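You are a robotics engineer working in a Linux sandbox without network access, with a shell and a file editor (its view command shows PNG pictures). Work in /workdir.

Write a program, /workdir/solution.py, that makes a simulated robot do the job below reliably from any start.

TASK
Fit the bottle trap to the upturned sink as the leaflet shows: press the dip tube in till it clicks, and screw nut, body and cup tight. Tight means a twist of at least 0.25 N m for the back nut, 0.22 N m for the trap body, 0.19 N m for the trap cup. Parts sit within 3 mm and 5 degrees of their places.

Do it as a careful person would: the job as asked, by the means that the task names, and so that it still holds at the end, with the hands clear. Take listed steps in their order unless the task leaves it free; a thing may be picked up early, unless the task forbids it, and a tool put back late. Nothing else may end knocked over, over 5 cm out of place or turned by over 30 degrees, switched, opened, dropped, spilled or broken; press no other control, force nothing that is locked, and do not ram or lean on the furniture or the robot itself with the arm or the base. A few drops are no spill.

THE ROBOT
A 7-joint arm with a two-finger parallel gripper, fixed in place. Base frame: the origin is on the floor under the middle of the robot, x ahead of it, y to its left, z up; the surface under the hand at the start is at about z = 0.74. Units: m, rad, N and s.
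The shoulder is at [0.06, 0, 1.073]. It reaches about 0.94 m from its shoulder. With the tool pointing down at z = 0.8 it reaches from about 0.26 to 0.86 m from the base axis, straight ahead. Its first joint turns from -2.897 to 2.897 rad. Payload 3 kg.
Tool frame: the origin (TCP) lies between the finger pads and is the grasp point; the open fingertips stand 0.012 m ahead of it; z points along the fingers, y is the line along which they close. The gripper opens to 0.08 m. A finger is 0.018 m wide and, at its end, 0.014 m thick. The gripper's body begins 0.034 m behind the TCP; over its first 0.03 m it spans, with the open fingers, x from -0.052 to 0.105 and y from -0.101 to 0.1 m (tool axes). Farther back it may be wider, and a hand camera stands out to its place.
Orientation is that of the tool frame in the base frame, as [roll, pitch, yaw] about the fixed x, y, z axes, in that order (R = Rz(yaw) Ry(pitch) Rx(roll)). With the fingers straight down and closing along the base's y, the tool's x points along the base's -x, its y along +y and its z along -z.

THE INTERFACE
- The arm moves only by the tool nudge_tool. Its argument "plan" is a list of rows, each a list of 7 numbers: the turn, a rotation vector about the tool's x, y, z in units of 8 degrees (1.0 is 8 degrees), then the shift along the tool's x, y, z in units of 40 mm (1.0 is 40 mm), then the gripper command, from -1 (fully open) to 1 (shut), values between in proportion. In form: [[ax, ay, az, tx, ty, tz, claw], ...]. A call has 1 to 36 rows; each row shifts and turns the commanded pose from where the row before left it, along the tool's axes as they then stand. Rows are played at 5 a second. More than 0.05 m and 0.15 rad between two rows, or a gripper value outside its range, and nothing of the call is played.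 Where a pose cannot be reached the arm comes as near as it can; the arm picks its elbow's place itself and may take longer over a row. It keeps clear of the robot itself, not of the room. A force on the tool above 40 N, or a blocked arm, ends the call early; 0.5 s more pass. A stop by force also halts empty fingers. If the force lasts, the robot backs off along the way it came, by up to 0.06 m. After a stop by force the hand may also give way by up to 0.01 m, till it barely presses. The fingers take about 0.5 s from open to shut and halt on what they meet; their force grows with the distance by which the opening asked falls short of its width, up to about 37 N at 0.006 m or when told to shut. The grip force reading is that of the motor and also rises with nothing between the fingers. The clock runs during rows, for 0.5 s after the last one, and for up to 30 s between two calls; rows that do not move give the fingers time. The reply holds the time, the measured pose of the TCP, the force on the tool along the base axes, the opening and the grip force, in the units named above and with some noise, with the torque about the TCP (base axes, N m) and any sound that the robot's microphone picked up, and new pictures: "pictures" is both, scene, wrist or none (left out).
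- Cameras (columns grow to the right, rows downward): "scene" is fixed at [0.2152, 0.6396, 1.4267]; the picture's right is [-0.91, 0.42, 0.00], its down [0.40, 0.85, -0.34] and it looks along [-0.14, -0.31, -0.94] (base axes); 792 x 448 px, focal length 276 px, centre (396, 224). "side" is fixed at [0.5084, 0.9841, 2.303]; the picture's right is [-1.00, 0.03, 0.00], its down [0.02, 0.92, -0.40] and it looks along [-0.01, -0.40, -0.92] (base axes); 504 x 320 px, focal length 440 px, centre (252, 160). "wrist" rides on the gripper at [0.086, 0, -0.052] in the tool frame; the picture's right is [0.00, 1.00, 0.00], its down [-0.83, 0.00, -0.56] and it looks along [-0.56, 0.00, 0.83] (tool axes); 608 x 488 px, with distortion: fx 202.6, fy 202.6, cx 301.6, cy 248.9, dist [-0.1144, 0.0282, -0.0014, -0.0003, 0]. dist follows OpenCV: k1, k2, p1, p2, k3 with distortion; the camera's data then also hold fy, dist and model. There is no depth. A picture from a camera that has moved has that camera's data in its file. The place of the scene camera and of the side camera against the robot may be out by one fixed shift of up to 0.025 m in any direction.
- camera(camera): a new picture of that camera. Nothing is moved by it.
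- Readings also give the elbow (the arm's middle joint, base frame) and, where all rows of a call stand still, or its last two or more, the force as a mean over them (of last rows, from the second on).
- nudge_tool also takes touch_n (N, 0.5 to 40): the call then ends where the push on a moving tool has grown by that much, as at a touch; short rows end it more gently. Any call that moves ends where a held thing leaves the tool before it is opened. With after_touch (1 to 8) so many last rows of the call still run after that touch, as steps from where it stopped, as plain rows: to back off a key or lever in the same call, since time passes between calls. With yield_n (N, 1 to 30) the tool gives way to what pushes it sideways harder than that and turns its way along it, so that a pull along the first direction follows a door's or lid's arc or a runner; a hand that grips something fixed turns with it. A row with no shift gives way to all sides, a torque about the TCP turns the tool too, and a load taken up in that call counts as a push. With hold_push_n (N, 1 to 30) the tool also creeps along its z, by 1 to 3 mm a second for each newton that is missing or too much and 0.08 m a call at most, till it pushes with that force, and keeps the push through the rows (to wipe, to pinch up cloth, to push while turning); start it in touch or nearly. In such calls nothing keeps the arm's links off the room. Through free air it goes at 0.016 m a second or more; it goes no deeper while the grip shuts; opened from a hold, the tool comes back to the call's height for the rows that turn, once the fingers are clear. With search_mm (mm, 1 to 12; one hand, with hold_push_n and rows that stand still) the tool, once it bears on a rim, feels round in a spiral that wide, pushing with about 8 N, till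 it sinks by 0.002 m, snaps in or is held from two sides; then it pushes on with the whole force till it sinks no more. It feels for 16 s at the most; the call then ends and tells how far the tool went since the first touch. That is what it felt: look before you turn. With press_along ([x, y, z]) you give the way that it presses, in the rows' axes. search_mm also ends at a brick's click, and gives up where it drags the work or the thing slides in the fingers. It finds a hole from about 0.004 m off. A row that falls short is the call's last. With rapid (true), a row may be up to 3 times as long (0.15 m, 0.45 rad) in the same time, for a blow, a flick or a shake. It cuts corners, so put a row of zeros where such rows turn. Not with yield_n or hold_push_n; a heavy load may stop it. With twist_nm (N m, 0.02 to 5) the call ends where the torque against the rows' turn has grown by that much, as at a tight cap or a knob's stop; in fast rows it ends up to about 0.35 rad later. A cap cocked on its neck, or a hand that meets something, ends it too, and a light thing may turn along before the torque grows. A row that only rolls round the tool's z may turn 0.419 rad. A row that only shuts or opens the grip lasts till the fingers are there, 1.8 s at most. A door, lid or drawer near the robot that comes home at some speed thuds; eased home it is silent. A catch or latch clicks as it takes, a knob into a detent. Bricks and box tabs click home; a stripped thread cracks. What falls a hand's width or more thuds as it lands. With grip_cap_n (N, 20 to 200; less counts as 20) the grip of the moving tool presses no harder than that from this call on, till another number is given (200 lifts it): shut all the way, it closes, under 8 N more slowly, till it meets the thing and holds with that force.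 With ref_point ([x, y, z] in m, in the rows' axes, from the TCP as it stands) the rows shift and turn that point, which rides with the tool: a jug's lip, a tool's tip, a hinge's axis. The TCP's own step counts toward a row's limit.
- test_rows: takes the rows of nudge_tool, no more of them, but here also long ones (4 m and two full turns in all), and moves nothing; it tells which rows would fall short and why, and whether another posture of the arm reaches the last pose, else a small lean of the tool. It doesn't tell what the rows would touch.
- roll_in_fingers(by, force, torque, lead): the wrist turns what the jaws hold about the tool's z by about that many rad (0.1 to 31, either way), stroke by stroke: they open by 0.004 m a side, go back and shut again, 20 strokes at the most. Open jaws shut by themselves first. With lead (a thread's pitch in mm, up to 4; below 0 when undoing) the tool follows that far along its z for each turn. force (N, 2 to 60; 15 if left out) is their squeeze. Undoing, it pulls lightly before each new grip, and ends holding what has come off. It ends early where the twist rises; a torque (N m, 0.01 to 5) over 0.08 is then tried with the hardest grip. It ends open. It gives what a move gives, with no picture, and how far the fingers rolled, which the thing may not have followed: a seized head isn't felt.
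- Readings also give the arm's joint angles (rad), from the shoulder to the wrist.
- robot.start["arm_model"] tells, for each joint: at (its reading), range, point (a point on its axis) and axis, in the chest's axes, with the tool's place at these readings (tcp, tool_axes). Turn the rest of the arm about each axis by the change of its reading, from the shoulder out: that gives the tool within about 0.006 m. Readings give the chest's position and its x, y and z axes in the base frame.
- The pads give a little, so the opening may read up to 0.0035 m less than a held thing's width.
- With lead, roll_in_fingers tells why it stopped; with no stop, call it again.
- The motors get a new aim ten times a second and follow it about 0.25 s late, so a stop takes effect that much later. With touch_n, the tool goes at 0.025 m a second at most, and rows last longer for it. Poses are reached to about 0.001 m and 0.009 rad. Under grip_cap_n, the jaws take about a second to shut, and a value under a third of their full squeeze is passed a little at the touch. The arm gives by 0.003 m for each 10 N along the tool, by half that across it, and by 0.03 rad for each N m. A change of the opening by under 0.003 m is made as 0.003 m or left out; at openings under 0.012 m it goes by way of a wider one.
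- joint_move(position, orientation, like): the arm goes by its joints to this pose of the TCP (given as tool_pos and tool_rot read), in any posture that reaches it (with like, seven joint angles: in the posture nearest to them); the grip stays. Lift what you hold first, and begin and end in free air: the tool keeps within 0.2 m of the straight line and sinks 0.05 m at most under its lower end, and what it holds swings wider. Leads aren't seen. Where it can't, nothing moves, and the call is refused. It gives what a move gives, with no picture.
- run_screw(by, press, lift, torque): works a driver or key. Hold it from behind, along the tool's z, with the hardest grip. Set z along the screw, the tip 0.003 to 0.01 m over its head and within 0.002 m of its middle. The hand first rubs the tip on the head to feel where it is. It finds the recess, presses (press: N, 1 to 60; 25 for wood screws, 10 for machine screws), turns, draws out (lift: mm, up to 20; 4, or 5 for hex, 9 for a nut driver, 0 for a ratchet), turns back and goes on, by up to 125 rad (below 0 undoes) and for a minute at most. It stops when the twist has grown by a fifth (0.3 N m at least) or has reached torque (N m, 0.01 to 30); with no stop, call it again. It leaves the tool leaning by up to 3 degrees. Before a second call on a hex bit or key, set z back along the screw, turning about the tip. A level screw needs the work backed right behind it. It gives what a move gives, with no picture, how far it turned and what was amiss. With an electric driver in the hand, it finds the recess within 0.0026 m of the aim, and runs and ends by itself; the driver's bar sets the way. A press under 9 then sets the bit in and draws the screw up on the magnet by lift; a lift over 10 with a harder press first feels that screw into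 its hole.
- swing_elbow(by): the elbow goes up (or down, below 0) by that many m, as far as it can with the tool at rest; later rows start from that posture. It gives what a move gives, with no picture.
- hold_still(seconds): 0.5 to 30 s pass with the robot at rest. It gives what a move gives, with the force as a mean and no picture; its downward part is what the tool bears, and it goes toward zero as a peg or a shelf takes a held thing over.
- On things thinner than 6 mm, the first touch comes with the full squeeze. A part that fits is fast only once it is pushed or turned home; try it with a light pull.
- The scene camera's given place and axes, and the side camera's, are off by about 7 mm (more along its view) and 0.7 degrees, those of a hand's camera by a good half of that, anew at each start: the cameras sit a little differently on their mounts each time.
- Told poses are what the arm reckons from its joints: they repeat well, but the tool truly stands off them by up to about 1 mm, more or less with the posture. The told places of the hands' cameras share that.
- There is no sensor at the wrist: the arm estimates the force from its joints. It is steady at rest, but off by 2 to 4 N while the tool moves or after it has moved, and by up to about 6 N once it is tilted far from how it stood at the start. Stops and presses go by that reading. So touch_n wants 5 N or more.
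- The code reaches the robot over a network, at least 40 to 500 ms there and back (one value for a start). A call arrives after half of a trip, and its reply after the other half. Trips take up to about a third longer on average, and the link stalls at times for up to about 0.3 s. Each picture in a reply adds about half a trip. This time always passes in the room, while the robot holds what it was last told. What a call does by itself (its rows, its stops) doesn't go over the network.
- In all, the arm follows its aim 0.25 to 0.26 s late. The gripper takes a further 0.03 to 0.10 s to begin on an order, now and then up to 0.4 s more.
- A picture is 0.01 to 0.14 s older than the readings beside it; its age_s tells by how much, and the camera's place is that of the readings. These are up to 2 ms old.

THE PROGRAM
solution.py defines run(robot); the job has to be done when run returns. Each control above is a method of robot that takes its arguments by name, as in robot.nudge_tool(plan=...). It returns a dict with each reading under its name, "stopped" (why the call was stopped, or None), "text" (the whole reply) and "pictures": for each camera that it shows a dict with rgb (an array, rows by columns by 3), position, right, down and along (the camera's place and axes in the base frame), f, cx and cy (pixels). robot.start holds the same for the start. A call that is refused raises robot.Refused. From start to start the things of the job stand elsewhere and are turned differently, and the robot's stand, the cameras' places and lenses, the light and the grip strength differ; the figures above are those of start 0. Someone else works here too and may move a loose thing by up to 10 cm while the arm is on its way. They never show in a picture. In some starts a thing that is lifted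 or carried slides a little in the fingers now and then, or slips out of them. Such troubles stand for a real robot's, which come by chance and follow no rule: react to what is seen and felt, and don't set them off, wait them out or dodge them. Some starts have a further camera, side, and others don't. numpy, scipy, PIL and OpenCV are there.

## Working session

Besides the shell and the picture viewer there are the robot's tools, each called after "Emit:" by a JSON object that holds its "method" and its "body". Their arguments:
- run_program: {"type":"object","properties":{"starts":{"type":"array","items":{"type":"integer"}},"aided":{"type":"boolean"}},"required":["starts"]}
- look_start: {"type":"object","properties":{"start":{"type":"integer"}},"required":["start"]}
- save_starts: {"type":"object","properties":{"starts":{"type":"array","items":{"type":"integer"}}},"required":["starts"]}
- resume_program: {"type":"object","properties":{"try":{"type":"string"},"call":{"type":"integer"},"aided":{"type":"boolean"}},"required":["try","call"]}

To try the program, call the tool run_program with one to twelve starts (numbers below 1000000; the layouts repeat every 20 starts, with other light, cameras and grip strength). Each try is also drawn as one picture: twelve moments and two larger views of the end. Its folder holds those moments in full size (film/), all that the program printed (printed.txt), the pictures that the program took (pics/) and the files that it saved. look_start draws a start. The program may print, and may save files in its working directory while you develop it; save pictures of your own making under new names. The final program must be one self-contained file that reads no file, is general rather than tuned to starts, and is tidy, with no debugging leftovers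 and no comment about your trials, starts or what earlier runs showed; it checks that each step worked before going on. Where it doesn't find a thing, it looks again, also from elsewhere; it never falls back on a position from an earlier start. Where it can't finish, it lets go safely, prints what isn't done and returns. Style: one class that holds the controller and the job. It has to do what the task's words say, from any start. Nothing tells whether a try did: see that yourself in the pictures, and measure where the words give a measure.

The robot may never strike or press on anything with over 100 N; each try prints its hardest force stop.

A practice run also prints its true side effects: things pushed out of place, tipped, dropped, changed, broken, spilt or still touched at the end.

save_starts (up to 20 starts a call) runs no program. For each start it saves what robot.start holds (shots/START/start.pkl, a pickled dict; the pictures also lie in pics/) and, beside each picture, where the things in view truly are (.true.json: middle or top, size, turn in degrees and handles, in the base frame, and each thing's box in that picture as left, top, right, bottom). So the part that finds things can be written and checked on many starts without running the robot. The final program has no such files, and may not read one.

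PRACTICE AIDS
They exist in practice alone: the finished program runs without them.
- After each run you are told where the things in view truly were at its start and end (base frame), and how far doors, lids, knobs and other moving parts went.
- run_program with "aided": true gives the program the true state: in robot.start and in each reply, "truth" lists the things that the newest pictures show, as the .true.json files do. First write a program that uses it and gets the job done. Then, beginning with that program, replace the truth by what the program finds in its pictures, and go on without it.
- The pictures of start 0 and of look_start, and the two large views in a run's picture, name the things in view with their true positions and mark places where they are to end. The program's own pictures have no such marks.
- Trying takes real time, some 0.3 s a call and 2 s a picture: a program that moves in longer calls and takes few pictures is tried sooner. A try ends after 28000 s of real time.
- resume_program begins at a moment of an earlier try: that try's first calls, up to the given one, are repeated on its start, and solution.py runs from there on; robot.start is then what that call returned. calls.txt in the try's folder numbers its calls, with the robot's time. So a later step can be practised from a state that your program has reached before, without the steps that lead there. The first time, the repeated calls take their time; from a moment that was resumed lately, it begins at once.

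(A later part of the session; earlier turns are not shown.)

```bash
cd /workdir; cat src/60_looking.py
```

```text
    # ------------------------------------------------------------------ looking

    def picture(self):
        self.play([STILL], pictures='wrist')
        return self.develop(self.reading['pictures']['wrist'])

    @staticmethod
    def downward(facing, lean=0.0):
        """The tool pointing down with its camera looking along a bearing, leaning that way."""
        return turn(heading(facing - np.pi / 2) * lean) @ axes(-Z, -heading(facing))

    def look_from(self, target, choices):
        """A picture from the first (side, lean, distance, angle off the camera's axis) that the arm can take."""
        for side, lean, distance, off in choices:
            R = self.downward(bearing(target) + side, lean)
            sight = R @ self.mount[:3, :3] @ [0, -np.sin(off), np.cos(off)]
            T = pose(target - sight * distance - R @ self.mount[:3, 3], R)
            if self.room(T, self.opening, load=self.load) > 0.02 and self.posture(T) is not None:
                self.travel(T)
                return [self.picture()]
        return []

    def look_at(self, target, distance, sides=(0.7, -0.7), lean=0.1):
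        """Pictures of a place from several sides."""
        views = []
        for side in sides if self.joints[6] < 0 else sides[::-1]:
            views += self.look_from(target, [(side * share, lean + more, distance + back, 0.17)
                                             for back in (0, 0.04, 0.1, 0.18) for share in (1, 0.6, 0.3)
                                             for more in (0, 0.2, 0.4)])
        return views

    def survey(self):
        """Finds the sink, calibrates the wrist camera on it, and finds the boards, the leaflet and the parts."""
        facing = bearing(self.tool[:3, 3])
        for side in (0, -0.6, -1.2, 0.6, -1.8, 1.2):
            self.travel(pose(0.45 * heading(facing + side) + 1.2 * Z, self.downward(facing + side)))
            score, T = self.spot_sink(self.picture())
            if score > 0.45:
                break
        else:
            raise RuntimeError('the sink is not to be seen')
        self.things['sink'] = T
        facing, reach = bearing(T[:3, 3]), np.linalg.norm(T[:2, 3])
        for side, further in ((0.55, 0.08), (-0.55, 0.08), (0, -0.03)):
            self.travel(pose((reach + further) * heading(facing + side) + 1.13 * Z, self.downward(facing + side)))
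            self.overview.append(self.picture())
        self.things['sink'] = self.fit('sink', T, self.overview, SLIDING, spreads=(8, 6, 4, 3, 2))
        self.spot_furniture(self.overview)

        views = self.overview[-1:]
        for choice in ((0.3, 0.4, 0.12, -0.1), (1.5, 0.1, 0.2, 0.3), (2.9, -0.2, 0.25, 0.2), (0, 0, 0.13, 0.1),
                       (-1.5, 0.1, 0.12, 0), (-1.9, -0.3, 0.14, 0.5)):
            views += self.look_from(self.things['sink'][:3, 3] + 134 * MM * Z, [choice])
        self.things['sink'] = self.fit('sink', self.things['sink'], views, SLIDING,
                                       spreads=(8, 6, 4, 3, 2, 1.5, 1, 1), calibrate=True)
        self.spot_parts()

    def spot_parts(self):
        """Forgets where the loose parts were and looks over both boards for them."""
        views = {board: self.look_at(self.things[board][:3, 3] + 0.03 * heading(bearing(self.axis())), 0.3, lean=0)
                 for board in BOARDS[::-1]}
        self.things = {name: T for name, T in self.things.items() if name not in PARTS or name in self.stacked}
        self.chamfers = [None, None]
        for board, names in (('peg board', ('body', 'cup', 'tube')), ('ring board', RINGS[::-1])):
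            self.things[board] = self.fit(board, self.things[board], views[board], SWIVELLING, (), (6, 4, 3, 2, 1, 1))
            for name in names:
                if name not in self.stacked:
                    merit, T = self.seek(name, views[board], self.things[board][:3, 3], 0.24)
                    if merit > SURE[name]:
                        self.things[name] = T

    def centre(self, name):
        return place(self.things[name], self.shapes[name].centre)

    def note_pose(self, name, T, last):
        """Records a loose part's pose, at rest on its support; of the tube's two ends, the same stays its bottom."""
        shape, way = self.shapes[name], T[:3, 2]
        level = unit(way * Z if abs(way[2]) > 0.5 else way * (X + Y))
        leeway = 2 + 2 * (name == 'tube')
        if level @ way > np.cos(1.3 * leeway * DEG) and (name != 'body' or way[2] > 0.5):
            R = axes(level, T[:3, 0])
            T = pose(place(T, shape.centre) - R @ shape.centre, R)
        sunk = -self.gap(place(T, shape.skin), set(BOARDS) & set(self.things), 5 * MM).min()
        T = shifted(T, Z * np.clip(sunk / MM, 1 - leeway, leeway - 1) * MM * (sunk > -leeway * MM))
        if name == 'tube':
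            if last is not None and last[:3, 2] @ T[:3, 2] < 0:
                T = T @ TUBE_FLIP
            if last is None or np.linalg.norm(T[:3, 3] - last[:3, 3]) > 0.04:
                self.chamfers = [None, None]
        self.things[name] = T

    def look_closely(self, name, spot):
        """Looks for a loose part near a spot, and at its neighbours; returns its merit and pose."""
        views = self.look_at(spot, 0.2)
        merit, T = self.match(name, views, spot, 24 * MM)
        if merit < SURE[name]:
            return merit, T
        if np.linalg.norm(place(T, self.shapes[name].centre) - spot) > 0.03:
            views += self.look_at(place(T, self.shapes[name].centre), 0.2, (0.2,))
        T = self.fit(name, T, views, [3 * MM] * 3 + [0.1] * 3, self.others(name, *BOARDS), (1.5, 1, 1))
        for other in set(PARTS) & set(self.others(name, *self.stacked)):
            if np.linalg.norm(self.centre(other) - spot) < 0.15:
                self.recheck(other, views)
        return self.merit(name, T, views), T

    def recheck(self, name, views):
        """Follows a neighbour that may have been shifted."""
        T = self.fit(name, self.things[name], views, [3 * MM] * 3 + [0.1] * 3, self.others(name, *BOARDS), (2, 1.5, 1))
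        merit = self.merit(name, T, views)
        if merit < SURE[name]:
            old, spot = self.things[name], self.centre(name)
            del self.things[name]
            merit, T = self.seek(name, views, spot, 0.14)
            self.things[name] = old
        if merit > SURE[name]:
            self.note_pose(name, T, self.things[name])

    def sightings(self, name, regions, distance, sides):
        """Close looks at the places in some regions where a part seems to be."""
        for region in regions:
            views = self.look_at(region * (X + Y) + BOARD * Z, distance, sides, lean=0)
            for merit, T in self.candidates(name, views, region, 0.8 * distance)[:3]:
                if merit > 0.7 * SURE[name]:
                    yield self.look_closely(name, place(T, self.shapes[name].centre))

    def locate(self, name):
        """Finds a loose part: where it last was, then around there, then all over the table from two heights.

        A clear sighting ends the search; a faint one counts only where a whole round brings no better.
        """
        regions = [self.things[board][:3, 3] for board in BOARDS][::1 if name in RINGS else -1] + [self.axis()]
        best, last = (0, None), self.things.get(name)
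        if last is not None:
            regions.insert(0, self.centre(name))
            best = self.look_closely(name, regions[0])
            del self.things[name]
        for distance, sides in ((0.3, (0.7, -0.7)), (0.42, (1.5, 0, -1.5))):
            for sighting in self.sightings(name, regions, distance, sides) if best[0] < CLEAR[name] else ():
                best = max(best, sighting, key=lambda item: item[0])
                if best[0] > CLEAR[name]:
                    break
            if best[0] > SURE[name]:
                self.note_pose(name, best[1], last)
                return
        raise LookupError(f'the {name} is not to be found')

    def shift_sink(self, T):
        change = T[:3, 3] - self.things['sink'][:3, 3]
        for name in ['sink'] + self.stacked:
            self.things[name] = shifted(self.things[name], change)

    def track_sink(self, views):
        """Follows the sink and what is on it; returns whether it is about where it was."""
        old, hiders = self.things['sink'], self.others('sink', 'leaflet', *BOARDS)
        T = self.fit('sink', old, views, SLIDING, hiders, (4, 3, 2, 1, 1))
        if self.score('sink', T, views, hiders, 0.2) < SURE['sink']:
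            return False
        self.shift_sink(T)
        return True

    def locate_sink(self):
        """Finds the sink again from high up, after it has been moved."""
        for sides in ((0.6, -0.6), (1.4, 0, -1.4)):
            views = self.look_at(self.things['sink'][:3, 3] + 0.1 * Z, 0.38, sides, lean=0)
            self.shift_sink(self.sweep('sink', views, [self.things['sink']], level_grid(0.14, 4 * MM))[0])
            if self.track_sink(views):
                if 'body' in self.done:
                    spun = [self.things['body'] @ pose(R=turn(Z * yaw * DEG)) for yaw in range(0, 360, 8)]
                    self.things['body'] = self.sweep('body', views, spun, np.zeros((1, 3)))[0]
                return
        raise RuntimeError('the sink is not to be seen')

    def apparent_shift(self, shape, T, other):
        """How far apart two poses of a shape in the tool frame look to the camera, its own spin aside."""
        skin = self.shapes[shape].skin[::7]
        points = place(T, skin)
        change = place(pose(other[:3, 3], axes(other[:3, 2], T[:3, 0])), skin) - points
        return np.linalg.norm(np.cross(change, unit(points - self.mount[:3, 3])), axis=1).max()

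    def check_load(self, view, strict=True):
        """Measures how the held part sits between the fingers; if strict, it must be seen there as well as felt."""
        name = shape = self.held
        across, along = MM, 0.1 * MM
        if view.opening < self.opening + 2 * MM:
            raise RuntimeError(f'the {name} has left the hand')
        if name == 'gasket':
            shape, across, along = 'held gasket', 0.2 * MM, 1.5 * MM
            self.shapes[shape] = squashed(self.shapes[name], max(view.opening / self.span, 0.2))
        views = [SimpleNamespace(**{**vars(view), 'tool': np.eye(4)})]
        steady = self.fit(shape, self.load, views, (across, 0.1 * MM, along, 0.003, 0.001, 0.02))
        shifts, slid = level_grid(14 * MM, MM)[:, [0, 2, 1]], []
        for angles, leeway, doubt in (([0], 0.001, 0.04), (np.arange(-60, 61, 4), 0.1, 0.08)):
            guesses = self.sweep(shape, views, [pose(R=turn(Y * angle * DEG)) @ self.load for angle in angles], shifts)
            slid += [(doubt, self.fit(shape, T, views, (5 * MM, 0.2 * MM, 5 * MM, leeway / 5, leeway, 0.05)))
                     for T in [self.load] + guesses[:3]]
        pad = level_grid(12 * MM, 2 * MM)[:, [0, 2, 1]] * [0.75, 1, 1] + view.opening / 2 * Y
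        choices = [(self.score(shape, steady, views, showing=0.4), steady)]
        for doubt, T in slid:
            score = self.score(shape, T, views, showing=0.4)
            if self.apparent_shift(shape, steady, T) < 1.6 * MM + 0.03 * self.shapes[shape].centre[2]:
                choices.append((score, steady))
            elif score - doubt > 0.45 and self.shapes[shape].distance(local(T, pad)).min() < 2.5 * MM:
                choices.append((score - doubt, T))
        score, self.load = max(choices, key=lambda item: item[0])
        self.things[name] = view.tool @ self.load
        if strict and score * min(self.colour_share(name, self.load, views) / 0.3, 1) < 0.7 * SURE[name]:
            raise RuntimeError(f'the {name} is not seen in the hand')
```

```bash
cd /workdir; cat src/70_handling.py
```

```text
    # ------------------------------------------------------------------ picking and putting down

    @staticmethod
    def grasp(yaw, slant, height):
        """A tool pose in a part's frame: closing along `yaw`, slanted from the part's axis, at a height on it."""
        return pose(height * Z, turn(heading(yaw) * slant) @ axes(-Z, heading(yaw + np.pi / 2)))

    def grasps(self, name, T, kind):
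        """Grasps of a kind on a part at pose T, as (cost, grasp, width, skew), the cheapest first.

        'fitting' and 'righting' grasps take the part by its top end, 'across' by its side, 'upturned' by its bottom.
        A skewed grasp turns the part about the vertical as the fingers close.
        """
        width, _, lows = GRIPS[name]
        level = bearing(np.cross(Z, T[2, :3]))
        yaws = np.arange(6) * np.pi / 3 if name == 'nut' and kind != 'upturned' else level + np.arange(90) * 4 * DEG
        if kind in SIDE_SLANTS:
            spots = ACROSS.get(name, [(self.shapes[name].centre[2] / MM, width)])
            choices = [(0.25 * i + abs(angle - SIDE_SLANTS[kind][0]) / 40 + abs(skew) / 12, slant, height, across, skew)
                       for i, (height, across) in enumerate(spots) for angle in SIDE_SLANTS[kind]
                       for slant in (angle, -angle) for skew in (SKEWS if name == 'tube' else (0,))]
        else:
            slants = FITTING_SLANTS.get(name, RING_SLANTS) if kind == 'fitting' else RIGHTING_SLANTS
            choices = [(i + min(abs(abs(slant) - abs(slants[0])) / 12, 2.5), slant,
                        low + 12 * np.cos(slant * DEG) + 9 * abs(np.sin(slant * DEG)), width, 0)
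                       for i, low in enumerate(lows) for slant in slants]
        found = []
        for cost, slant, height, width, skew in choices:
            backs = (0,) if abs(slant) < 32 else (3, 6, 8.5) if name == 'tube' else (0, 3, 6)
            for yaw in yaws:
                G = self.grasp(yaw, slant * DEG, height * MM) @ pose(SEAL_WALL * Y * (name == 'seal'))
                rise = T[2, :3] @ G[:3, :3]
                if rise[2] < -np.cos(52 * DEG) and self.within_reach(self.swivelled(T, G, skew * DEG) @ G):
                    askew = 3 * abs(rise[1]) * (len(backs) > 1)
                    found += [(cost + 0.012 * back ** 2 + askew, G @ pose(-back * MM * Z), width * MM, skew * DEG)
                              for back in backs]
        return sorted(found, key=lambda item: item[0])

    @staticmethod
    def swivelled(T, G, angle):
        """A part's pose T, turned about the vertical through a grasp on it."""
        R, pivot = turn(Z * angle), place(T, G[2, 3] * Z)
        return pose(pivot - R @ pivot, R) @ T

    def crowding(self, name, T, width, opening):
        """A cost for how close the hand comes to things on its way into a grasp; infinite if it would touch."""
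        cost = 0
        for back, gape in ((0, opening), (0, width), (12 * MM, opening), (24 * MM, opening), (APPROACH, opening)):
            points, need = hand_skin(round(gape, 4))
            names = self.others(self.held, name if gape == width else None)
            gaps = self.gap(place(T, points - back * Z), names, 0.012) - need
            if gaps.min() < -0.4 * MM:
                return np.inf
            cost += (np.maximum(1 - gaps / (6 * MM), 0) ** 2).sum() / 12
        return cost

    def retrial(self, T):
        """A cost for a tool pose that is like ones tried before."""
        return sum(np.linalg.norm((T - old)[:3, 3]) < 15 * MM and np.trace(T[:3, :3].T @ old[:3, :3]) > 2.9
                   for old in self.tried) * 1.5

    def plan_grasp(self, name, kind):
        """The best grasp of a kind on a part where it is, or None."""
        T, best, least = self.things[name], None, np.inf
        for cost, G, width, skew in self.grasps(name, T, kind):
            if cost > least - 0.15:
                break
            turned = self.swivelled(T, G, skew)
            tool, span = turned @ G, width / np.cos(skew) + 18 * MM * abs(np.tan(skew))
            cost += self.retrial(tool) + (0 if kind == 'fitting' else self.rest_turn(name, G)[1] / (8 * MM))
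            if cost > least - 0.15:
                continue
            crowding, opening = min((self.crowding(name, tool, width, opening), opening)
                                    for opening in np.minimum([span + 16 * MM, span + 9 * MM], 0.08))
            if cost + crowding > least - 0.15 or crowding == np.inf:
                continue
            if skew and self.gap(place(turned, self.shapes[name].skin), self.others(name), 0).min() < -2.5 * MM:
                continue
            total = cost + crowding + self.effort(tool @ pose(-APPROACH * Z), tool)
            if total < least:
                best, least = SimpleNamespace(cost=total, grasp=G, width=width, opening=opening, skew=skew), total
        return best

    def pick(self, name, plan):
        """Takes a part by a planned grasp, lifts it clear and sees that it is in the hand."""
        G = plan.grasp
        self.tried.append(self.swivelled(self.things[name], G, plan.skew) @ G)
        self.span = plan.width
        self.grip(plan.opening)
        self.travel(self.tried[-1] @ pose(-APPROACH * Z), self.tried[-1])
        views, hiders = [self.picture()], self.others(name, *BOARDS)
        T = self.fit(name, self.things[name], views, (1.5 * MM, 1.5 * MM, 0.1 * MM, 0.002, 0.002, 0.005), hiders)
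        if (self.merit(name, T, views, 0.15) < 0.8 * SURE[name]
                or np.linalg.norm((T - self.things[name])[:3, 3]) > 5 * MM):
            raise RuntimeError(f'the {name} is not where it was')
        self.things[name], T = T, self.swivelled(T, G, plan.skew)
        goal = T @ G
        if self.move(goal @ pose(-4 * MM * Z), 3 * MM, touch_n=8) or self.move(goal, MM, touch_n=8):
            if local(self.tool, goal[:3, 3])[2] > 2 * MM:
                self.withdraw()
                raise RuntimeError(f'the fingers met something beside the {name}')
            self.withdraw(0.8 * MM)
        if name == 'gasket':
            self.grip(0.7 * plan.width)
            self.rise(3 * MM, MM)
            T = shifted(T, 3 * MM * Z)
        self.grip(GRIPS[name][1] * MM)
        least = (0.25 if name == 'gasket' else 1) * plan.width - 5 * MM
        if not least < self.reading['opening'] < plan.width + 3 * MM + 0.01 * abs(plan.skew):
            self.grip(plan.opening)
            self.withdraw()
            raise RuntimeError(f'the fingers missed the {name}')
        if name == 'gasket':
            spin = pose(R=turn(Z * (bearing(G[:3, 1]) - np.pi / 2)))
            T, G = T @ spin, spin.T @ G
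        self.held, self.load = name, np.linalg.inv(G)
        self.load[[0, 2], 3] = (np.linalg.inv(self.tool) @ T)[[0, 2], 3]
        if not self.near_axis(name):
            self.rise(0.04, 8 * MM)
        elif self.rise(max(self.axis(HEIGHTS[name][0] + 20)[2] - T[2, 3], 0.02), MM, touch_n=6):
            self.release()
            self.withdraw()
            self.fast.add(name)
            raise RuntimeError(f'the {name} is fast on the sink')
        self.check_load(self.picture())

    def release(self):
        self.things[self.held] = self.tool @ self.load
        self.held = self.load = None
        self.grip(self.span + 11 * MM)

    def free_spots(self):
        """Places on the boards, the roomy and near ones first."""
        spots = np.concatenate([place(self.things[board], level_grid(75 * MM, 25 * MM) + (BOARD - TABLE) * Z)
                                for board in BOARDS])
        room = np.minimum(self.gap(spots + 0.02 * Z, self.others(self.held, *BOARDS), floor=-1), 0.11)
        cost = (-room + 0.4 * np.maximum(np.abs(np.linalg.norm(spots[:, :2], axis=1) - 0.58) - 0.08, 0)
                + 0.08 * np.linalg.norm(spots - self.tool[:3, 3], axis=1))
        return spots[np.argsort(cost)]

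    def rest_turn(self, name, G):
        """How a part in a grasp is turned to be put down, and how far over the board the hand must then let it go.

        It is stood up, or left to tip upright; where the hand would be in the way of that, it is laid on its side.
        """
        slant = np.arccos(np.clip(-G[2, 2], -1, 1)) / DEG
        if name != 'tube' and slant > 145:
            least, most = 180, 180
        elif name in RINGS:
            least, most = max(slant - 60, 0), 98 if slant > 95 else 46
        else:
            least = 90 if name == 'tube' or slant > 72 else 0
            most = least + 20 * (name == 'cup')
        side = unit(np.cross(Z, X if name == 'body' else G[:3, 1]))
        side *= np.copysign(1, -side @ G[:3, 2])
        options = []
        for tilt in np.arange(least, most + 1, 4) * DEG:
            R = axes(np.cos(tilt) * Z + np.sin(tilt) * side, np.cos(tilt) * side - np.sin(tilt) * Z).T
            lowest = (place(G, PALM) @ R[2]).min() - (self.shapes[name].skin[::3] @ R[2]).min()
            options.append((R, max(4 * MM - lowest, 0)))
        return min(options, key=lambda item: item[1])

    def plan_rest(self):
        """The tool pose that sets the held part on a free spot, and how far over it the hand must let go."""
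        name, unload, best, least = self.held, np.linalg.inv(self.load), None, np.inf
        R, drop = self.rest_turn(name, unload)
        long, hand = name in ('body', 'tube') and abs(R[2, 2]) < 0.1, R @ unload[:3, :3]
        ahead = X if long else hand[:, 2] if abs(hand[2, 2]) < 0.95 else -hand[:, 0]
        for (rank, spot), yaw in product(enumerate(self.free_spots()[:70]), np.arange(-5, 7) * np.pi / 6):
            cost = 0.1 * rank + (0.8 if long else 0.1) * abs(yaw)
            if cost > least - 0.3:
                continue
            T = shifted(self.resting(name, turn(Z * (bearing(spot) + yaw - bearing(ahead))) @ R, spot), drop * Z)
            if self.gap(place(T, self.shapes[name].skin[::3]) + 6 * MM * Z, self.others(name), 0.01).min() < 5 * MM:
                continue
            tool = T @ unload
            cost += self.retrial(tool) + self.crowding(name, shifted(tool, 4 * MM * Z), self.span, self.span + 0.014)
            if cost < least - 0.3:
                cost += self.effort(shifted(tool, 0.03 * Z), tool, tool @ pose(-APPROACH * Z))
                best, least = (tool, cost) if cost < least else (best, least)
        if best is None:
            raise RuntimeError(f'there is no room to put the {name} down')
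        return best, drop

    def put_down(self):
        """Sets the held part on a free spot and draws the hand back."""
        goal, drop = self.plan_rest()
        part = goal @ self.load
        self.tried.append(goal)
        self.travel(shifted(goal, 0.03 * Z), goal, goal @ pose(-APPROACH * Z))
        self.check_load(self.picture(), strict=False)
        goal = part @ np.linalg.inv(self.load)
        self.move(shifted(goal, 0.025 * Z))
        if not self.move(shifted(goal, 5 * MM * Z), 3 * MM, touch_n=7) and not drop:
            self.rise(-9 * MM, MM, touch_n=6)
        self.rise(MM)
        self.tried.pop()
        name = self.held
        self.release()
        if drop:
            self.things[name] = self.resting(name, self.things[name][:3, :3], self.centre(name))
        self.withdraw()

    def plan_drag(self, name):
        """Where the shut fingertips are let down on a part, and the stroke that draws it toward more room."""
        centre, skin = self.centre(name), place(self.things[name], self.shapes[name].skin[::3])
        bottom, strokes = skin[:, 2].min(), []
        in_the_way = self.others(name) if bottom < BOARD - 3 * MM else self.others(name, *BOARDS)
        for way in map(heading, np.arange(16) * np.pi / 8):
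            stroke = way * (70 if name in RINGS else 30) * MM
            gaps = np.minimum(self.gap(np.array([skin + stroke * k / 3 for k in (1, 2, 3)]), in_the_way, 0.06, -1), 0.06)
            if gaps.min() > -2 * MM:
                strokes.append((0.1 * abs(np.linalg.norm((centre + stroke)[:2]) - 0.58) - gaps[-1].mean(), stroke))
        for _, stroke in sorted(strokes, key=lambda item: item[0]):
            options = []
            for facing, lean in product(bearing(stroke) + np.arange(12) * np.pi / 6, (0, 0.2, -0.25, -0.5)):
                tips = centre * (X + Y) - 6 * MM * unit(stroke) + Z * (bottom + (1.5 + 9 * abs(np.sin(lean))) * MM)
                low = pose(tips, self.downward(facing, lean)) @ pose(-12 * MM * Z)
                crowding = sum(self.crowding(name, shifted(low, stroke * k / 2), 0, 0) for k in range(3)) / 3
                if crowding < np.inf:
                    options.append((crowding + self.effort(low) + self.retrial(low) + 4 * abs(lean), low))
            cost, low = min(options, key=lambda item: item[0], default=(np.inf, None))
            if cost < np.inf:
                return low, stroke
        raise RuntimeError(f'the {name} cannot be reached where it lies')

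    def drag(self, name):
        """Draws a part that no grasp reaches into the open, with the fingertips in its bore or on its back."""
        low, stroke = self.plan_drag(name)
        self.tried.append(low)
        self.grip(0)
        self.travel(shifted(low, Z * (2 * (self.centre(name)[2] - low[2, 3]) + 40 * MM)), low)
        on_top = self.move(low, MM, touch_n=5)
        self.move(shifted(self.aim, stroke), 2 * MM, **{'hold_push_n': 4} if on_top else {'touch_n': 12})
        self.things[name] = shifted(self.things[name], 0.7 * (self.tool - low)[:3, 3] * (X + Y))
        self.rise(0.06, 8 * MM)

    def bare_spots(self):
        """Places where the overview shows nothing but wood, the near ones first."""
        cells, tint, seen = self.chart(self.overview, self.things['sink'][:3, 3], 0.66, TABLE)
        wood = ndimage.binary_closing(seen & (tint[..., 1] - tint[..., 2] > 0.2), iterations=2)
        room = ndimage.distance_transform_edt(wood)[::8, ::8] * 3 * MM
        cells = cells[::8, ::8]
        cost = 0.15 * np.linalg.norm(cells - self.tool[:3, 3], axis=-1) - np.minimum(room, 0.07)
        return cells[room > 0.035][np.argsort(cost[room > 0.035])]

    def chamfer(self, view):
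        """Near 1 if the held tube's bottom end shows chamfered against the wood, near 0 if it shows square."""
        hand = SimpleNamespace(**{**vars(view), 'tool': np.linalg.inv(self.load)})
        corner = np.round(self.project(hand, 3 * MM * Z)).astype(int) - 48
        patch = cv2.getRectSubPix(view.warmth, (97, 97), tuple(corner + 48.0)).ravel()
        v, u = np.mgrid[-48:49, -48:49].reshape(2, -1) / 48

        def silhouette(cut, blur, change):
            rings = np.array([(r + change[2]) * heading(angle) + z * Z
                              for r, z in ((12.6 - cut, 0), (12.6, 2), (12.6, 50)) for angle in np.arange(72) * 5 * DEG])
            fine = (self.project(hand, rings * MM) + change[:2] - corner + 0.5) * 8 - 0.5
            hull = cv2.convexHull(np.round(fine * 16).astype(np.int32))
            mask = cv2.fillConvexPoly(np.zeros((776, 776), np.uint8), hull, 255, shift=4) / 255.0
            return cv2.GaussianBlur(cv2.resize(mask, (97, 97), interpolation=cv2.INTER_AREA), (0, 0), blur).ravel()

        def misfit(cut, blur):
            change = np.zeros(3)
            for _ in range(5):
                shape = silhouette(cut, blur, change)
                slopes = [silhouette(cut, blur, change + step) - silhouette(cut, blur, change - step)
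                          for step in np.eye(3) / 2]
                rows = np.column_stack([shape, *slopes, np.ones_like(u), u, v, shape * u, shape * v])[rim]
                weights = np.linalg.lstsq(rows, patch[rim], rcond=None)[0]
                change += np.clip(weights[1:4] / weights[0], -1.5, 1.5)
            return patch[rim] - rows @ weights

        rim = np.abs(silhouette(0.5, 4, np.zeros(3)) - 0.5) < 0.44
        square, chamfered = min(([misfit(0, blur), misfit(1, blur)] for blur in (0.7, 1.0, 1.4, 2.0, 2.8)), key=np.var)
        return square @ (square - chamfered) / np.sum((square - chamfered) ** 2)

    def measure_chamfer(self):
        """Holds the tube's bottom end over bare wood and measures its chamfer."""
        end, eye = self.load[:3, 3], self.mount[:3, 3]
        level = axes(eye - end, self.load[:3, 2]).T
        for spot in self.bare_spots()[:60:3]:
            for yaw in (0, 0.8, -0.8, 1.6, -1.6):
                R = turn(Z * (bearing(spot) + np.pi + yaw)) @ level
                T = pose(spot + 0.11 * Z - R @ end, R)
                if self.room(T, self.opening, load=self.load) > 0.025 and self.posture(T) is not None:
                    self.travel(T)
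                    view = self.picture()
                    self.check_load(view)
                    return self.chamfer(view)
        raise RuntimeError('there is no bare wood to see the tube against')

    def flip_tube(self):
        """Takes the tube's other end for its bottom."""
        self.things['tube'] = self.things['tube'] @ TUBE_FLIP
        self.chamfers.reverse()
        if self.held:
            self.load = self.load @ TUBE_FLIP

    def tube_is_right(self):
        """Whether the held tube's free end is the chamfered one; in doubt, the two ends are compared."""
        if self.chamfers[0] is None:
            self.chamfers[0] = self.measure_chamfer()
        return self.chamfers[0] > (0.85 if self.chamfers[1] is None else self.chamfers[1])

    def fetch(self, name):
        """Ends with a part in the hand as it is to be fitted, standing it up or turning it round on the way."""
        for _ in range(5):
            if not (self.near_axis(name) and self.seen_on_stack(name)):
                self.locate(name)
            plan = self.plan_grasp(name, 'fitting')
            if name == 'tube' and self.chamfers == [None, None]:
                self.flip_tube()
                other = self.plan_grasp(name, 'fitting')
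                if other and (not plan or other.cost < plan.cost):
                    plan = other
                else:
                    self.flip_tube()
            if plan:
                self.pick(name, plan)
                if name != 'tube' or self.tube_is_right():
                    return
                self.flip_tube()
            else:
                kinds = ('across',) if name == 'tube' else ('righting', 'across', 'upturned')
                plan = next(filter(None, (self.plan_grasp(name, kind) for kind in kinds)), None)
                if not plan:
                    self.drag(name)
                    continue
                self.pick(name, plan)
            self.put_down()
        raise RuntimeError(f'the {name} does not come to lie well')
```

```bash
cd /workdir; cat src/80_job.py src/90_run.py; cat dev/e_gasket.py
```

```text
    # ------------------------------------------------------------------ the job

    def axis(self, height=0.0):
        """The point of the stack's axis at a height (mm) over the table."""
        return self.things['sink'][:3, 3] * [1, 1, 0] + (TABLE + height * MM) * Z

    def near_axis(self, name):
        return name in self.things and np.linalg.norm((self.centre(name) - self.axis())[:2]) < 0.04

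    def track_stack(self, views):
        """Follows the sink, by the body on it where it is out of view; returns whether it was about where expected."""
        found = self.held != 'tube' and self.track_sink(views)
        if not found and 'body' in self.done:
            old, hiders = self.things['body'], self.others('body', 'leaflet', *BOARDS)
            T = self.fit('body', old, views, SWIVELLING, hiders, (3, 2, 1.5, 1, 1))
            found = self.score('body', T, views, hiders, 0.1) > SURE['body']
            if found and np.linalg.norm((T - old)[:3, 3]) > 3 * MM:
                self.shift_sink(shifted(self.things['sink'], (T - old)[:3, 3]))
        if not found:
            self.locate_sink()
        return found

    def seen_on_stack(self, name):
        """Looks for a part on the stack and records its pose; returns whether it is there."""
        rim, _, home = HEIGHTS[name]
        target = home + min(2 * self.shapes[name].centre[2] / MM, 70)
        views = self.look_at(self.axis(target), 0.17, lean=0.2)
        if not self.track_stack(views):
            views = self.look_at(self.axis(target), 0.17, lean=0.2)
        yaws = {'nut': np.arange(4) * 15, 'body': np.arange(24) * 15}.get(name, [0])
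        leans = {'seal': (12, 30, 48), 'washer': (12, 30, 48), 'nut': (15,), 'gasket': (12, 25)}.get(name, ())
        leans = [(X, 0)] + [(heading(k * np.pi / 6), lean * DEG) for lean in leans for k in range(12)]
        guesses = [pose(self.axis(height) + 21 * MM * (1 - np.cos(lean)) * np.cross(hinge, Z),
                        turn(hinge * lean) @ turn(Z * yaw * DEG))
                   for yaw in yaws for hinge, lean in leans for height in np.arange(home, min(rim, home + 50) + 6, 8)
                   if lean < 20 * DEG or height > rim - 16]
        shifts = np.concatenate([level_grid(4 * MM, 2 * MM) + lift * MM * Z for lift in np.arange(-4, 4, 1.5)])
        hiders = self.others(name, 'leaflet', *BOARDS)
        poses = [self.fit(name, T, views, [3 * MM] * 3 + [0.1] * 3, hiders, (2, 1.5, 1, 1))
                 for T in self.sweep(name, views, guesses, shifts, hiders)[:5]]
        poses += [self.fit(name, pose(T[:3, 3], axes(Z, T[:3, 0])), views, (MM, MM, 2 * MM, 0.001, 0.001, 0.05), hiders,
                           (1.5, 1, 1)) for T in poses[:2]]
        merit, T = max(((self.merit(name, T, views, 0.15) + 0.03 * (tilt_of(T) < DEG), T) for T in poses),
                       key=lambda item: item[0])
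        if merit > SURE[name]:
            self.things[name] = T
        return merit > SURE[name]

    def off_axis(self, name):
        """How far the middle of a part's own axis lies beside the stack's."""
        return (place(self.things[name], self.shapes[name].centre * Z) - self.axis()) * (X + Y)

    def inspect(self, name):
        """Whether a part is seen at home; one that is neither fast nor on its way there counts as loose again."""
        seen = self.seen_on_stack(name)
        bottom, tilt = (self.things[name][2, 3] - TABLE) / MM, tilt_of(self.things[name]) / DEG
        started = seen and all(np.less((np.linalg.norm(self.off_axis(name)) / MM, tilt, bottom), STARTED[name]))
        if name in self.stacked:
            self.stacked.remove(name)
        if started or name in self.fast:
            self.stacked.append(name)
        return started and tilt < 11 and bottom < HEIGHTS[name][2] + 3.5

    def fitting_turn(self, name):
        """The turn about the axis at which the held part is best set on the stack."""
        options, unload = [], np.linalg.inv(self.load)
        for yaw in np.arange(18) * 20 * DEG:
            T = pose(self.axis(max(HEIGHTS[name][1], 112)), turn(Z * yaw)) @ unload
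            room = self.room(T, self.span + 11 * MM)
            posture = self.posture(T) if room > -4 * MM else None
            if posture is not None:
                wanted = -2.4 if name in THREADED else 0
                options.append((self.strain(posture) + 0.2 * abs(posture[6] - wanted) - 50 * min(room, 0.01), yaw))
        if not options:
            raise RuntimeError(f'the {name} cannot be brought to the sink as it is held')
        return turn(Z * min(options)[1])

    def hover(self, name):
        """Brings the held part just over the stack, true to its axis; returns its turn about that axis."""
        height, R = HEIGHTS[name][0], None
        for attempt in range(6):
            if R is None:
                R = self.fitting_turn(name)
                self.travel(*(pose(self.axis(level), R) @ np.linalg.inv(self.load)
                              for level in (height + 30, max(HEIGHTS[name][1], 112))))
            else:
                self.move(pose(self.axis(height + 9), R) @ np.linalg.inv(self.load), 8 * MM)
            view = self.picture()
            self.check_load(view)
            if not self.track_stack([view]):
                R = None
            elif np.linalg.norm(self.things[name][:3, 3] - self.axis(height + 9)) < 2 * MM + 0.5 * MM * attempt:
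                return R
        raise RuntimeError(f'the {name} does not come to rest over the sink')

    def lower(self, height):
        """Lets the held part down till it touches or its bottom is at a height (mm); returns the height reached."""
        def level():
            return ((self.tool @ self.load)[2, 3] - TABLE) / MM

        self.rise((height - level()) * MM, MM, touch_n=6)
        return level()

    def set_on(self, name):
        """Sets the held part on the stack, feeling round for the way where it lands on a rim."""
        rim, entered, _ = HEIGHTS[name]
        R, unload, height = self.hover(name), np.linalg.inv(self.load), rim
        for aside in PROBES:
            self.move(pose(self.axis(height + (6 if name == 'seal' else 3)) + aside, R) @ unload, 3 * MM)
            height = self.lower(entered - 0.5 * (name in LAID_ON) - 3 * (name in THREADED))
            if name in LAID_ON or height < min(entered + 10, (rim + entered) / 2) or name == 'washer' and height < rim - 8:
                break
            self.rise(3.5 * MM)
        else:
            if name == 'tube':
                self.chamfers[0] = min(self.chamfers[0], 1) - 0.6
            self.rise((rim + 15 - height) * MM, 5 * MM)
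            raise RuntimeError(f'the {name} does not find its way')
        self.stacked.append(name)
        if name in THREADED and self.tool[2, 2] < -np.cos(2 * DEG):
            self.held = None
            return
        self.rise(0.7 * MM)
        self.release()
        self.withdraw()

    def stand_over(self, height, opening, facing):
        """Brings the tool upright over the stack, its fingertips at a height (mm), true to the axis."""
        self.grip(opening)
        for _ in range(3):
            self.travel(pose(self.axis(height + 12), self.downward(facing)))
            if self.track_stack([self.picture()]):
                break
        self.move(pose(self.axis(height + 12), self.downward(facing)))

    def square_to(self, way):
        """The bearing for the camera, away from the robot, at which the fingers close along a given way."""
        outward = bearing(self.axis())
        return outward + (bearing(way) - outward) % np.pi - np.pi / 2

    def comb(self, name):
        """Strokes a ring that hangs on the tail down with the fingertips, first nudging its high side off the rim."""
        rim, high = HEIGHTS[name][0], -heading(bearing(self.things[name][:3, 2]))
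        facing = self.square_to(high)
        if tilt_of(self.things[name]) > 20 * DEG:
            self.stand_over(rim + 24, 0, facing)
            for height, way, pace in ((rim + 36, -12, 10), (rim + 14, -12, 2), (rim + 14, 7, 1.5), (rim + 30, 7, 8)):
                self.move(pose(self.axis(height) + way * MM * high, self.downward(facing)), pace * MM, touch_n=7)
        self.stand_over(rim + 18, 47 * MM, facing)
        self.rise(self.axis(HEIGHTS[name][2] + 20)[2] - self.tool[2, 3], 1.5 * MM, touch_n=7)
        self.rise(self.axis(160)[2] - self.tool[2, 3], 8 * MM)
        return self.inspect(name)

    def press(self, name, opening):
        """Presses a part with the fingertips, harder and harder till it clicks; returns its bottom's height (mm)."""
        length = 2 * self.shapes[name].centre[2]
        self.stand_over((place(self.things[name], length * Z)[2] - TABLE) / MM + 10, opening, bearing(self.axis()))
        self.rise(-20 * MM, MM, touch_n=6)
        self.sounds = ''
        for force in (12, 18, 23, 27, 30, 30):
            self.push(force)
            bottom = (self.tool[2, 3] - 12 * MM - length - TABLE) / MM
            if self.clicked() if name == 'tube' else force > 20 and bottom < HEIGHTS[name][2] + 1.5:
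                break
        self.push(*range(force - 8, 4, -8), 2)
        self.rise(0.03, 8 * MM)
        return bottom

    def clicked(self):
        return 'snap' in self.sounds or 'click' in self.sounds

    def seat_gasket(self):
        """Nudges the gasket into the middle of the bore and presses it in; returns whether it is home."""
        rim, _, home = HEIGHTS['gasket']
        for _ in range(3):
            if np.linalg.norm(self.off_axis('gasket')) < 1.1 * MM and tilt_of(self.things['gasket']) < 6 * DEG:
                break
            self.stand_over(rim + 22, 64 * MM, self.square_to(self.off_axis('gasket')))
            self.rise(-20.5 * MM, MM, touch_n=6)
            self.grip(38 * MM)
            self.grip(56 * MM)
            self.rise(0.03, 8 * MM)
            self.inspect('gasket')
        return 'gasket' in self.stacked and self.press('gasket', 24 * MM) < home + 1.5 and self.inspect('gasket')

    def resists_pull(self):
        """Tries the tube with a light pull."""
        self.grip(44 * MM)
        fast = not self.move(pose(self.axis(HEIGHTS['tube'][2] + 94), self.aim[:3, :3]), 1.5 * MM, touch_n=8)
        if fast:
            self.grip(0)
            fast = self.rise(8 * MM, 0.5 * MM, touch_n=6)
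            self.grip(44 * MM)
        self.rise(0.03, 8 * MM)
        return fast

    def seat_tube(self):
        """Presses the tube in; returns whether it is fast. One that goes down but does not hold is the wrong way up."""
        home = HEIGHTS['tube'][2]
        if self.press('tube', 12 * MM) < home + 3.5 and (self.clicked() or self.resists_pull()):
            self.things['tube'] = pose(self.axis(home))
            return True
        self.fast.discard('tube')
        if self.inspect('tube'):
            self.stacked.remove('tube')
            self.chamfers = [-np.inf, 0]
        return False

    def regrip(self, name):
        """Takes a threaded part anew from above, with the wrist wound back."""
        width, _, (low,) = GRIPS[name]
        if self.load is None:
            top = (self.things[name][2, 3] - TABLE + 2 * self.shapes[name].centre[2]) / MM
            self.stand_over(max(top, 134) + 10, (width + 18) * MM, bearing(self.axis()) + 2.6)
        else:
            self.things[name] = self.tool @ self.load
            self.grip((width + 18) * MM)
        T, angle = self.things[name], -2.6 - self.joints[6]
        if name == 'nut':
            angle += (bearing(T[:3, :3].T @ self.tool[:3, 1]) - angle + np.pi / 6) % (np.pi / 3) - np.pi / 6
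        self.roll(angle, 0.4)
        bottom = max((T[2, 3] - TABLE) / MM, HEIGHTS[name][2])
        goal = pose(self.axis(bottom + low + 12), axes(-Z, self.aim[:3, 0]))
        if self.move(goal, 3 * MM, **{'touch_n': 8} if self.load is None else {}):
            raise RuntimeError(f'the fingers met the {name}')
        self.grip(0)
        if abs(self.reading['opening'] / MM - width) > 2.5:
            raise RuntimeError(f'the fingers do not sit well on the {name}')
        self.load = np.linalg.inv(self.tool) @ T

    def tighten(self, name):
        """Turns on in small steps, pressing the sink down; returns whether the twist is well over what is asked."""
        twists, tight = [0.2], False
        while not tight and len(twists) < 40 and (len(twists) < 8 or np.mean(twists[-6:]) > 0.13):
            if self.joints[6] > 1.9:
                self.push(2)
                self.regrip(name)
            self.play([(Z * (0.015 if twists[-1] > 0.25 else 0.03), np.zeros(3))] + [STILL] * 3, hold_push_n=16)
            twists.append(self.reading['ft_torque'][2])
            tight = twists[-1] > 0.7 or min(twists[-2:]) > 0.52 or len(twists) > 12 and min(twists[-12:]) > 0.36
        self.push(2)
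        return tight

    def screw(self, name):
        """Screws a part down stroke by stroke; returns whether it came tight."""
        tight, heights = False, []
        while not tight and len(heights) < 14:
            if heights or self.load is None or self.joints[6] > 0:
                self.regrip(name)
            if not heights:
                self.push(4, 8)
            stopped = self.roll(min(STROKE, 1.75 - self.joints[6]), 0.128, 2, hold_push_n=14, twist_nm=0.38)
            if not stopped:
                self.push(2)
            heights.append(((self.tool @ self.load)[2, 3] - TABLE) / MM)
            stuck = len(heights) > 3 and heights[-4] - heights[-1] < 1.2
            if heights[-1] < HEIGHTS[name][2] + 2.5 and (stopped or stuck):
                tight = self.tighten(name)
            elif stuck:
                break
            elif stopped:
                self.roll(-0.8, 0.128)
        self.things[name], self.load = self.tool @ self.load, None
        self.grip((GRIPS[name][0] + 18) * MM)
        self.rise(0.04, 8 * MM)
        return tight

    def attempt(self, name):
        """Takes a part on from wherever it is; returns whether it is then fitted."""
        at_home = (name in self.stacked or self.near_axis(name)) and self.inspect(name)
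        if name not in self.stacked:
            self.fetch(name)
            self.set_on(name)
            at_home = name in ('seal', 'washer', 'gasket') and self.inspect(name)
        if name not in self.stacked:
            return False
        if name in ('seal', 'washer'):
            return at_home or self.comb(name)
        if name not in THREADED:
            return self.seat_gasket() if name == 'gasket' else self.seat_tube()
        was_fast = name in self.fast
        if not self.screw(name):
            return False
        self.fast.add(name)
        return self.inspect(name) or was_fast

    def install(self, name):
        """Fits one part and tries again where something goes wrong; after a knock or a vain search, all is found anew."""
        searches, lost = 0, False
        for _ in range(10):
            knocks = self.knocks
            try:
                if lost:
                    self.locate_sink()
                    self.spot_parts()
                    lost = False
                if self.attempt(name):
                    return
            except (RuntimeError, ValueError, self.robot.Refused) as trouble:
                print(f'{name}: {trouble}')
                self.let_go()
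            except LookupError as trouble:
                print(f'{name}: {trouble}')
                searches, lost = searches + 1, True
            lost = lost or self.knocks > knocks
            if searches > 2 or self.knocks > 3:
                break
        raise RuntimeError(f'the {name} could not be fitted')

    def let_go(self):
        """Puts down what the hand holds, opens it and lifts it clear."""
        if self.held and self.reading['opening'] > self.opening + 2 * MM:
            try:
                self.put_down()
            except (RuntimeError, self.robot.Refused) as trouble:
                print(f'{self.held}: {trouble}')
        if self.held:
            T = self.tool @ self.load
            self.things[self.held] = self.resting(self.held, T[:3, :3], place(T, self.shapes[self.held].centre))
            self.chamfers = [None, None]
        self.held = self.load = None
        try:
            self.grip(max(self.reading['opening'], self.span) + 14 * MM)
            self.rise(0.04, 8 * MM)
        except (RuntimeError, self.robot.Refused) as trouble:
            print(trouble)

    def run(self):
        try:
            self.survey()
            for name in PARTS:
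                self.install(name)
                self.done.append(name)
                print(f'{name}: fitted')
            self.rise(0.06)
        except Exception as trouble:
            print(f'Stopped: {trouble}. Not done: {", ".join(name for name in PARTS if name not in self.done)}.')
            self.let_go()


def run(robot):
    TrapFitter(robot).run()


def run(robot):
    f = Spy(robot); f.survey()
    k = int(abs(robot.start['tool_pos'][0] * 1e4 + robot.start['tool_pos'][1] * 1e4))
    rng = np.random.default_rng(k)
    size = [2.5, 3.5, 4.5, 6][k % 4]; off = size * MM * heading(rng.uniform(0, 2 * np.pi))
    PROBES[0] = off
    f.log('OFFSET', off * 1000); print('offset', size)
    try:
        f.fetch('gasket'); f.set_on('gasket'); PROBES[0] = off * 0
        f.install('gasket'); print('done')
    except Exception as e:
        print(repr(e))
```

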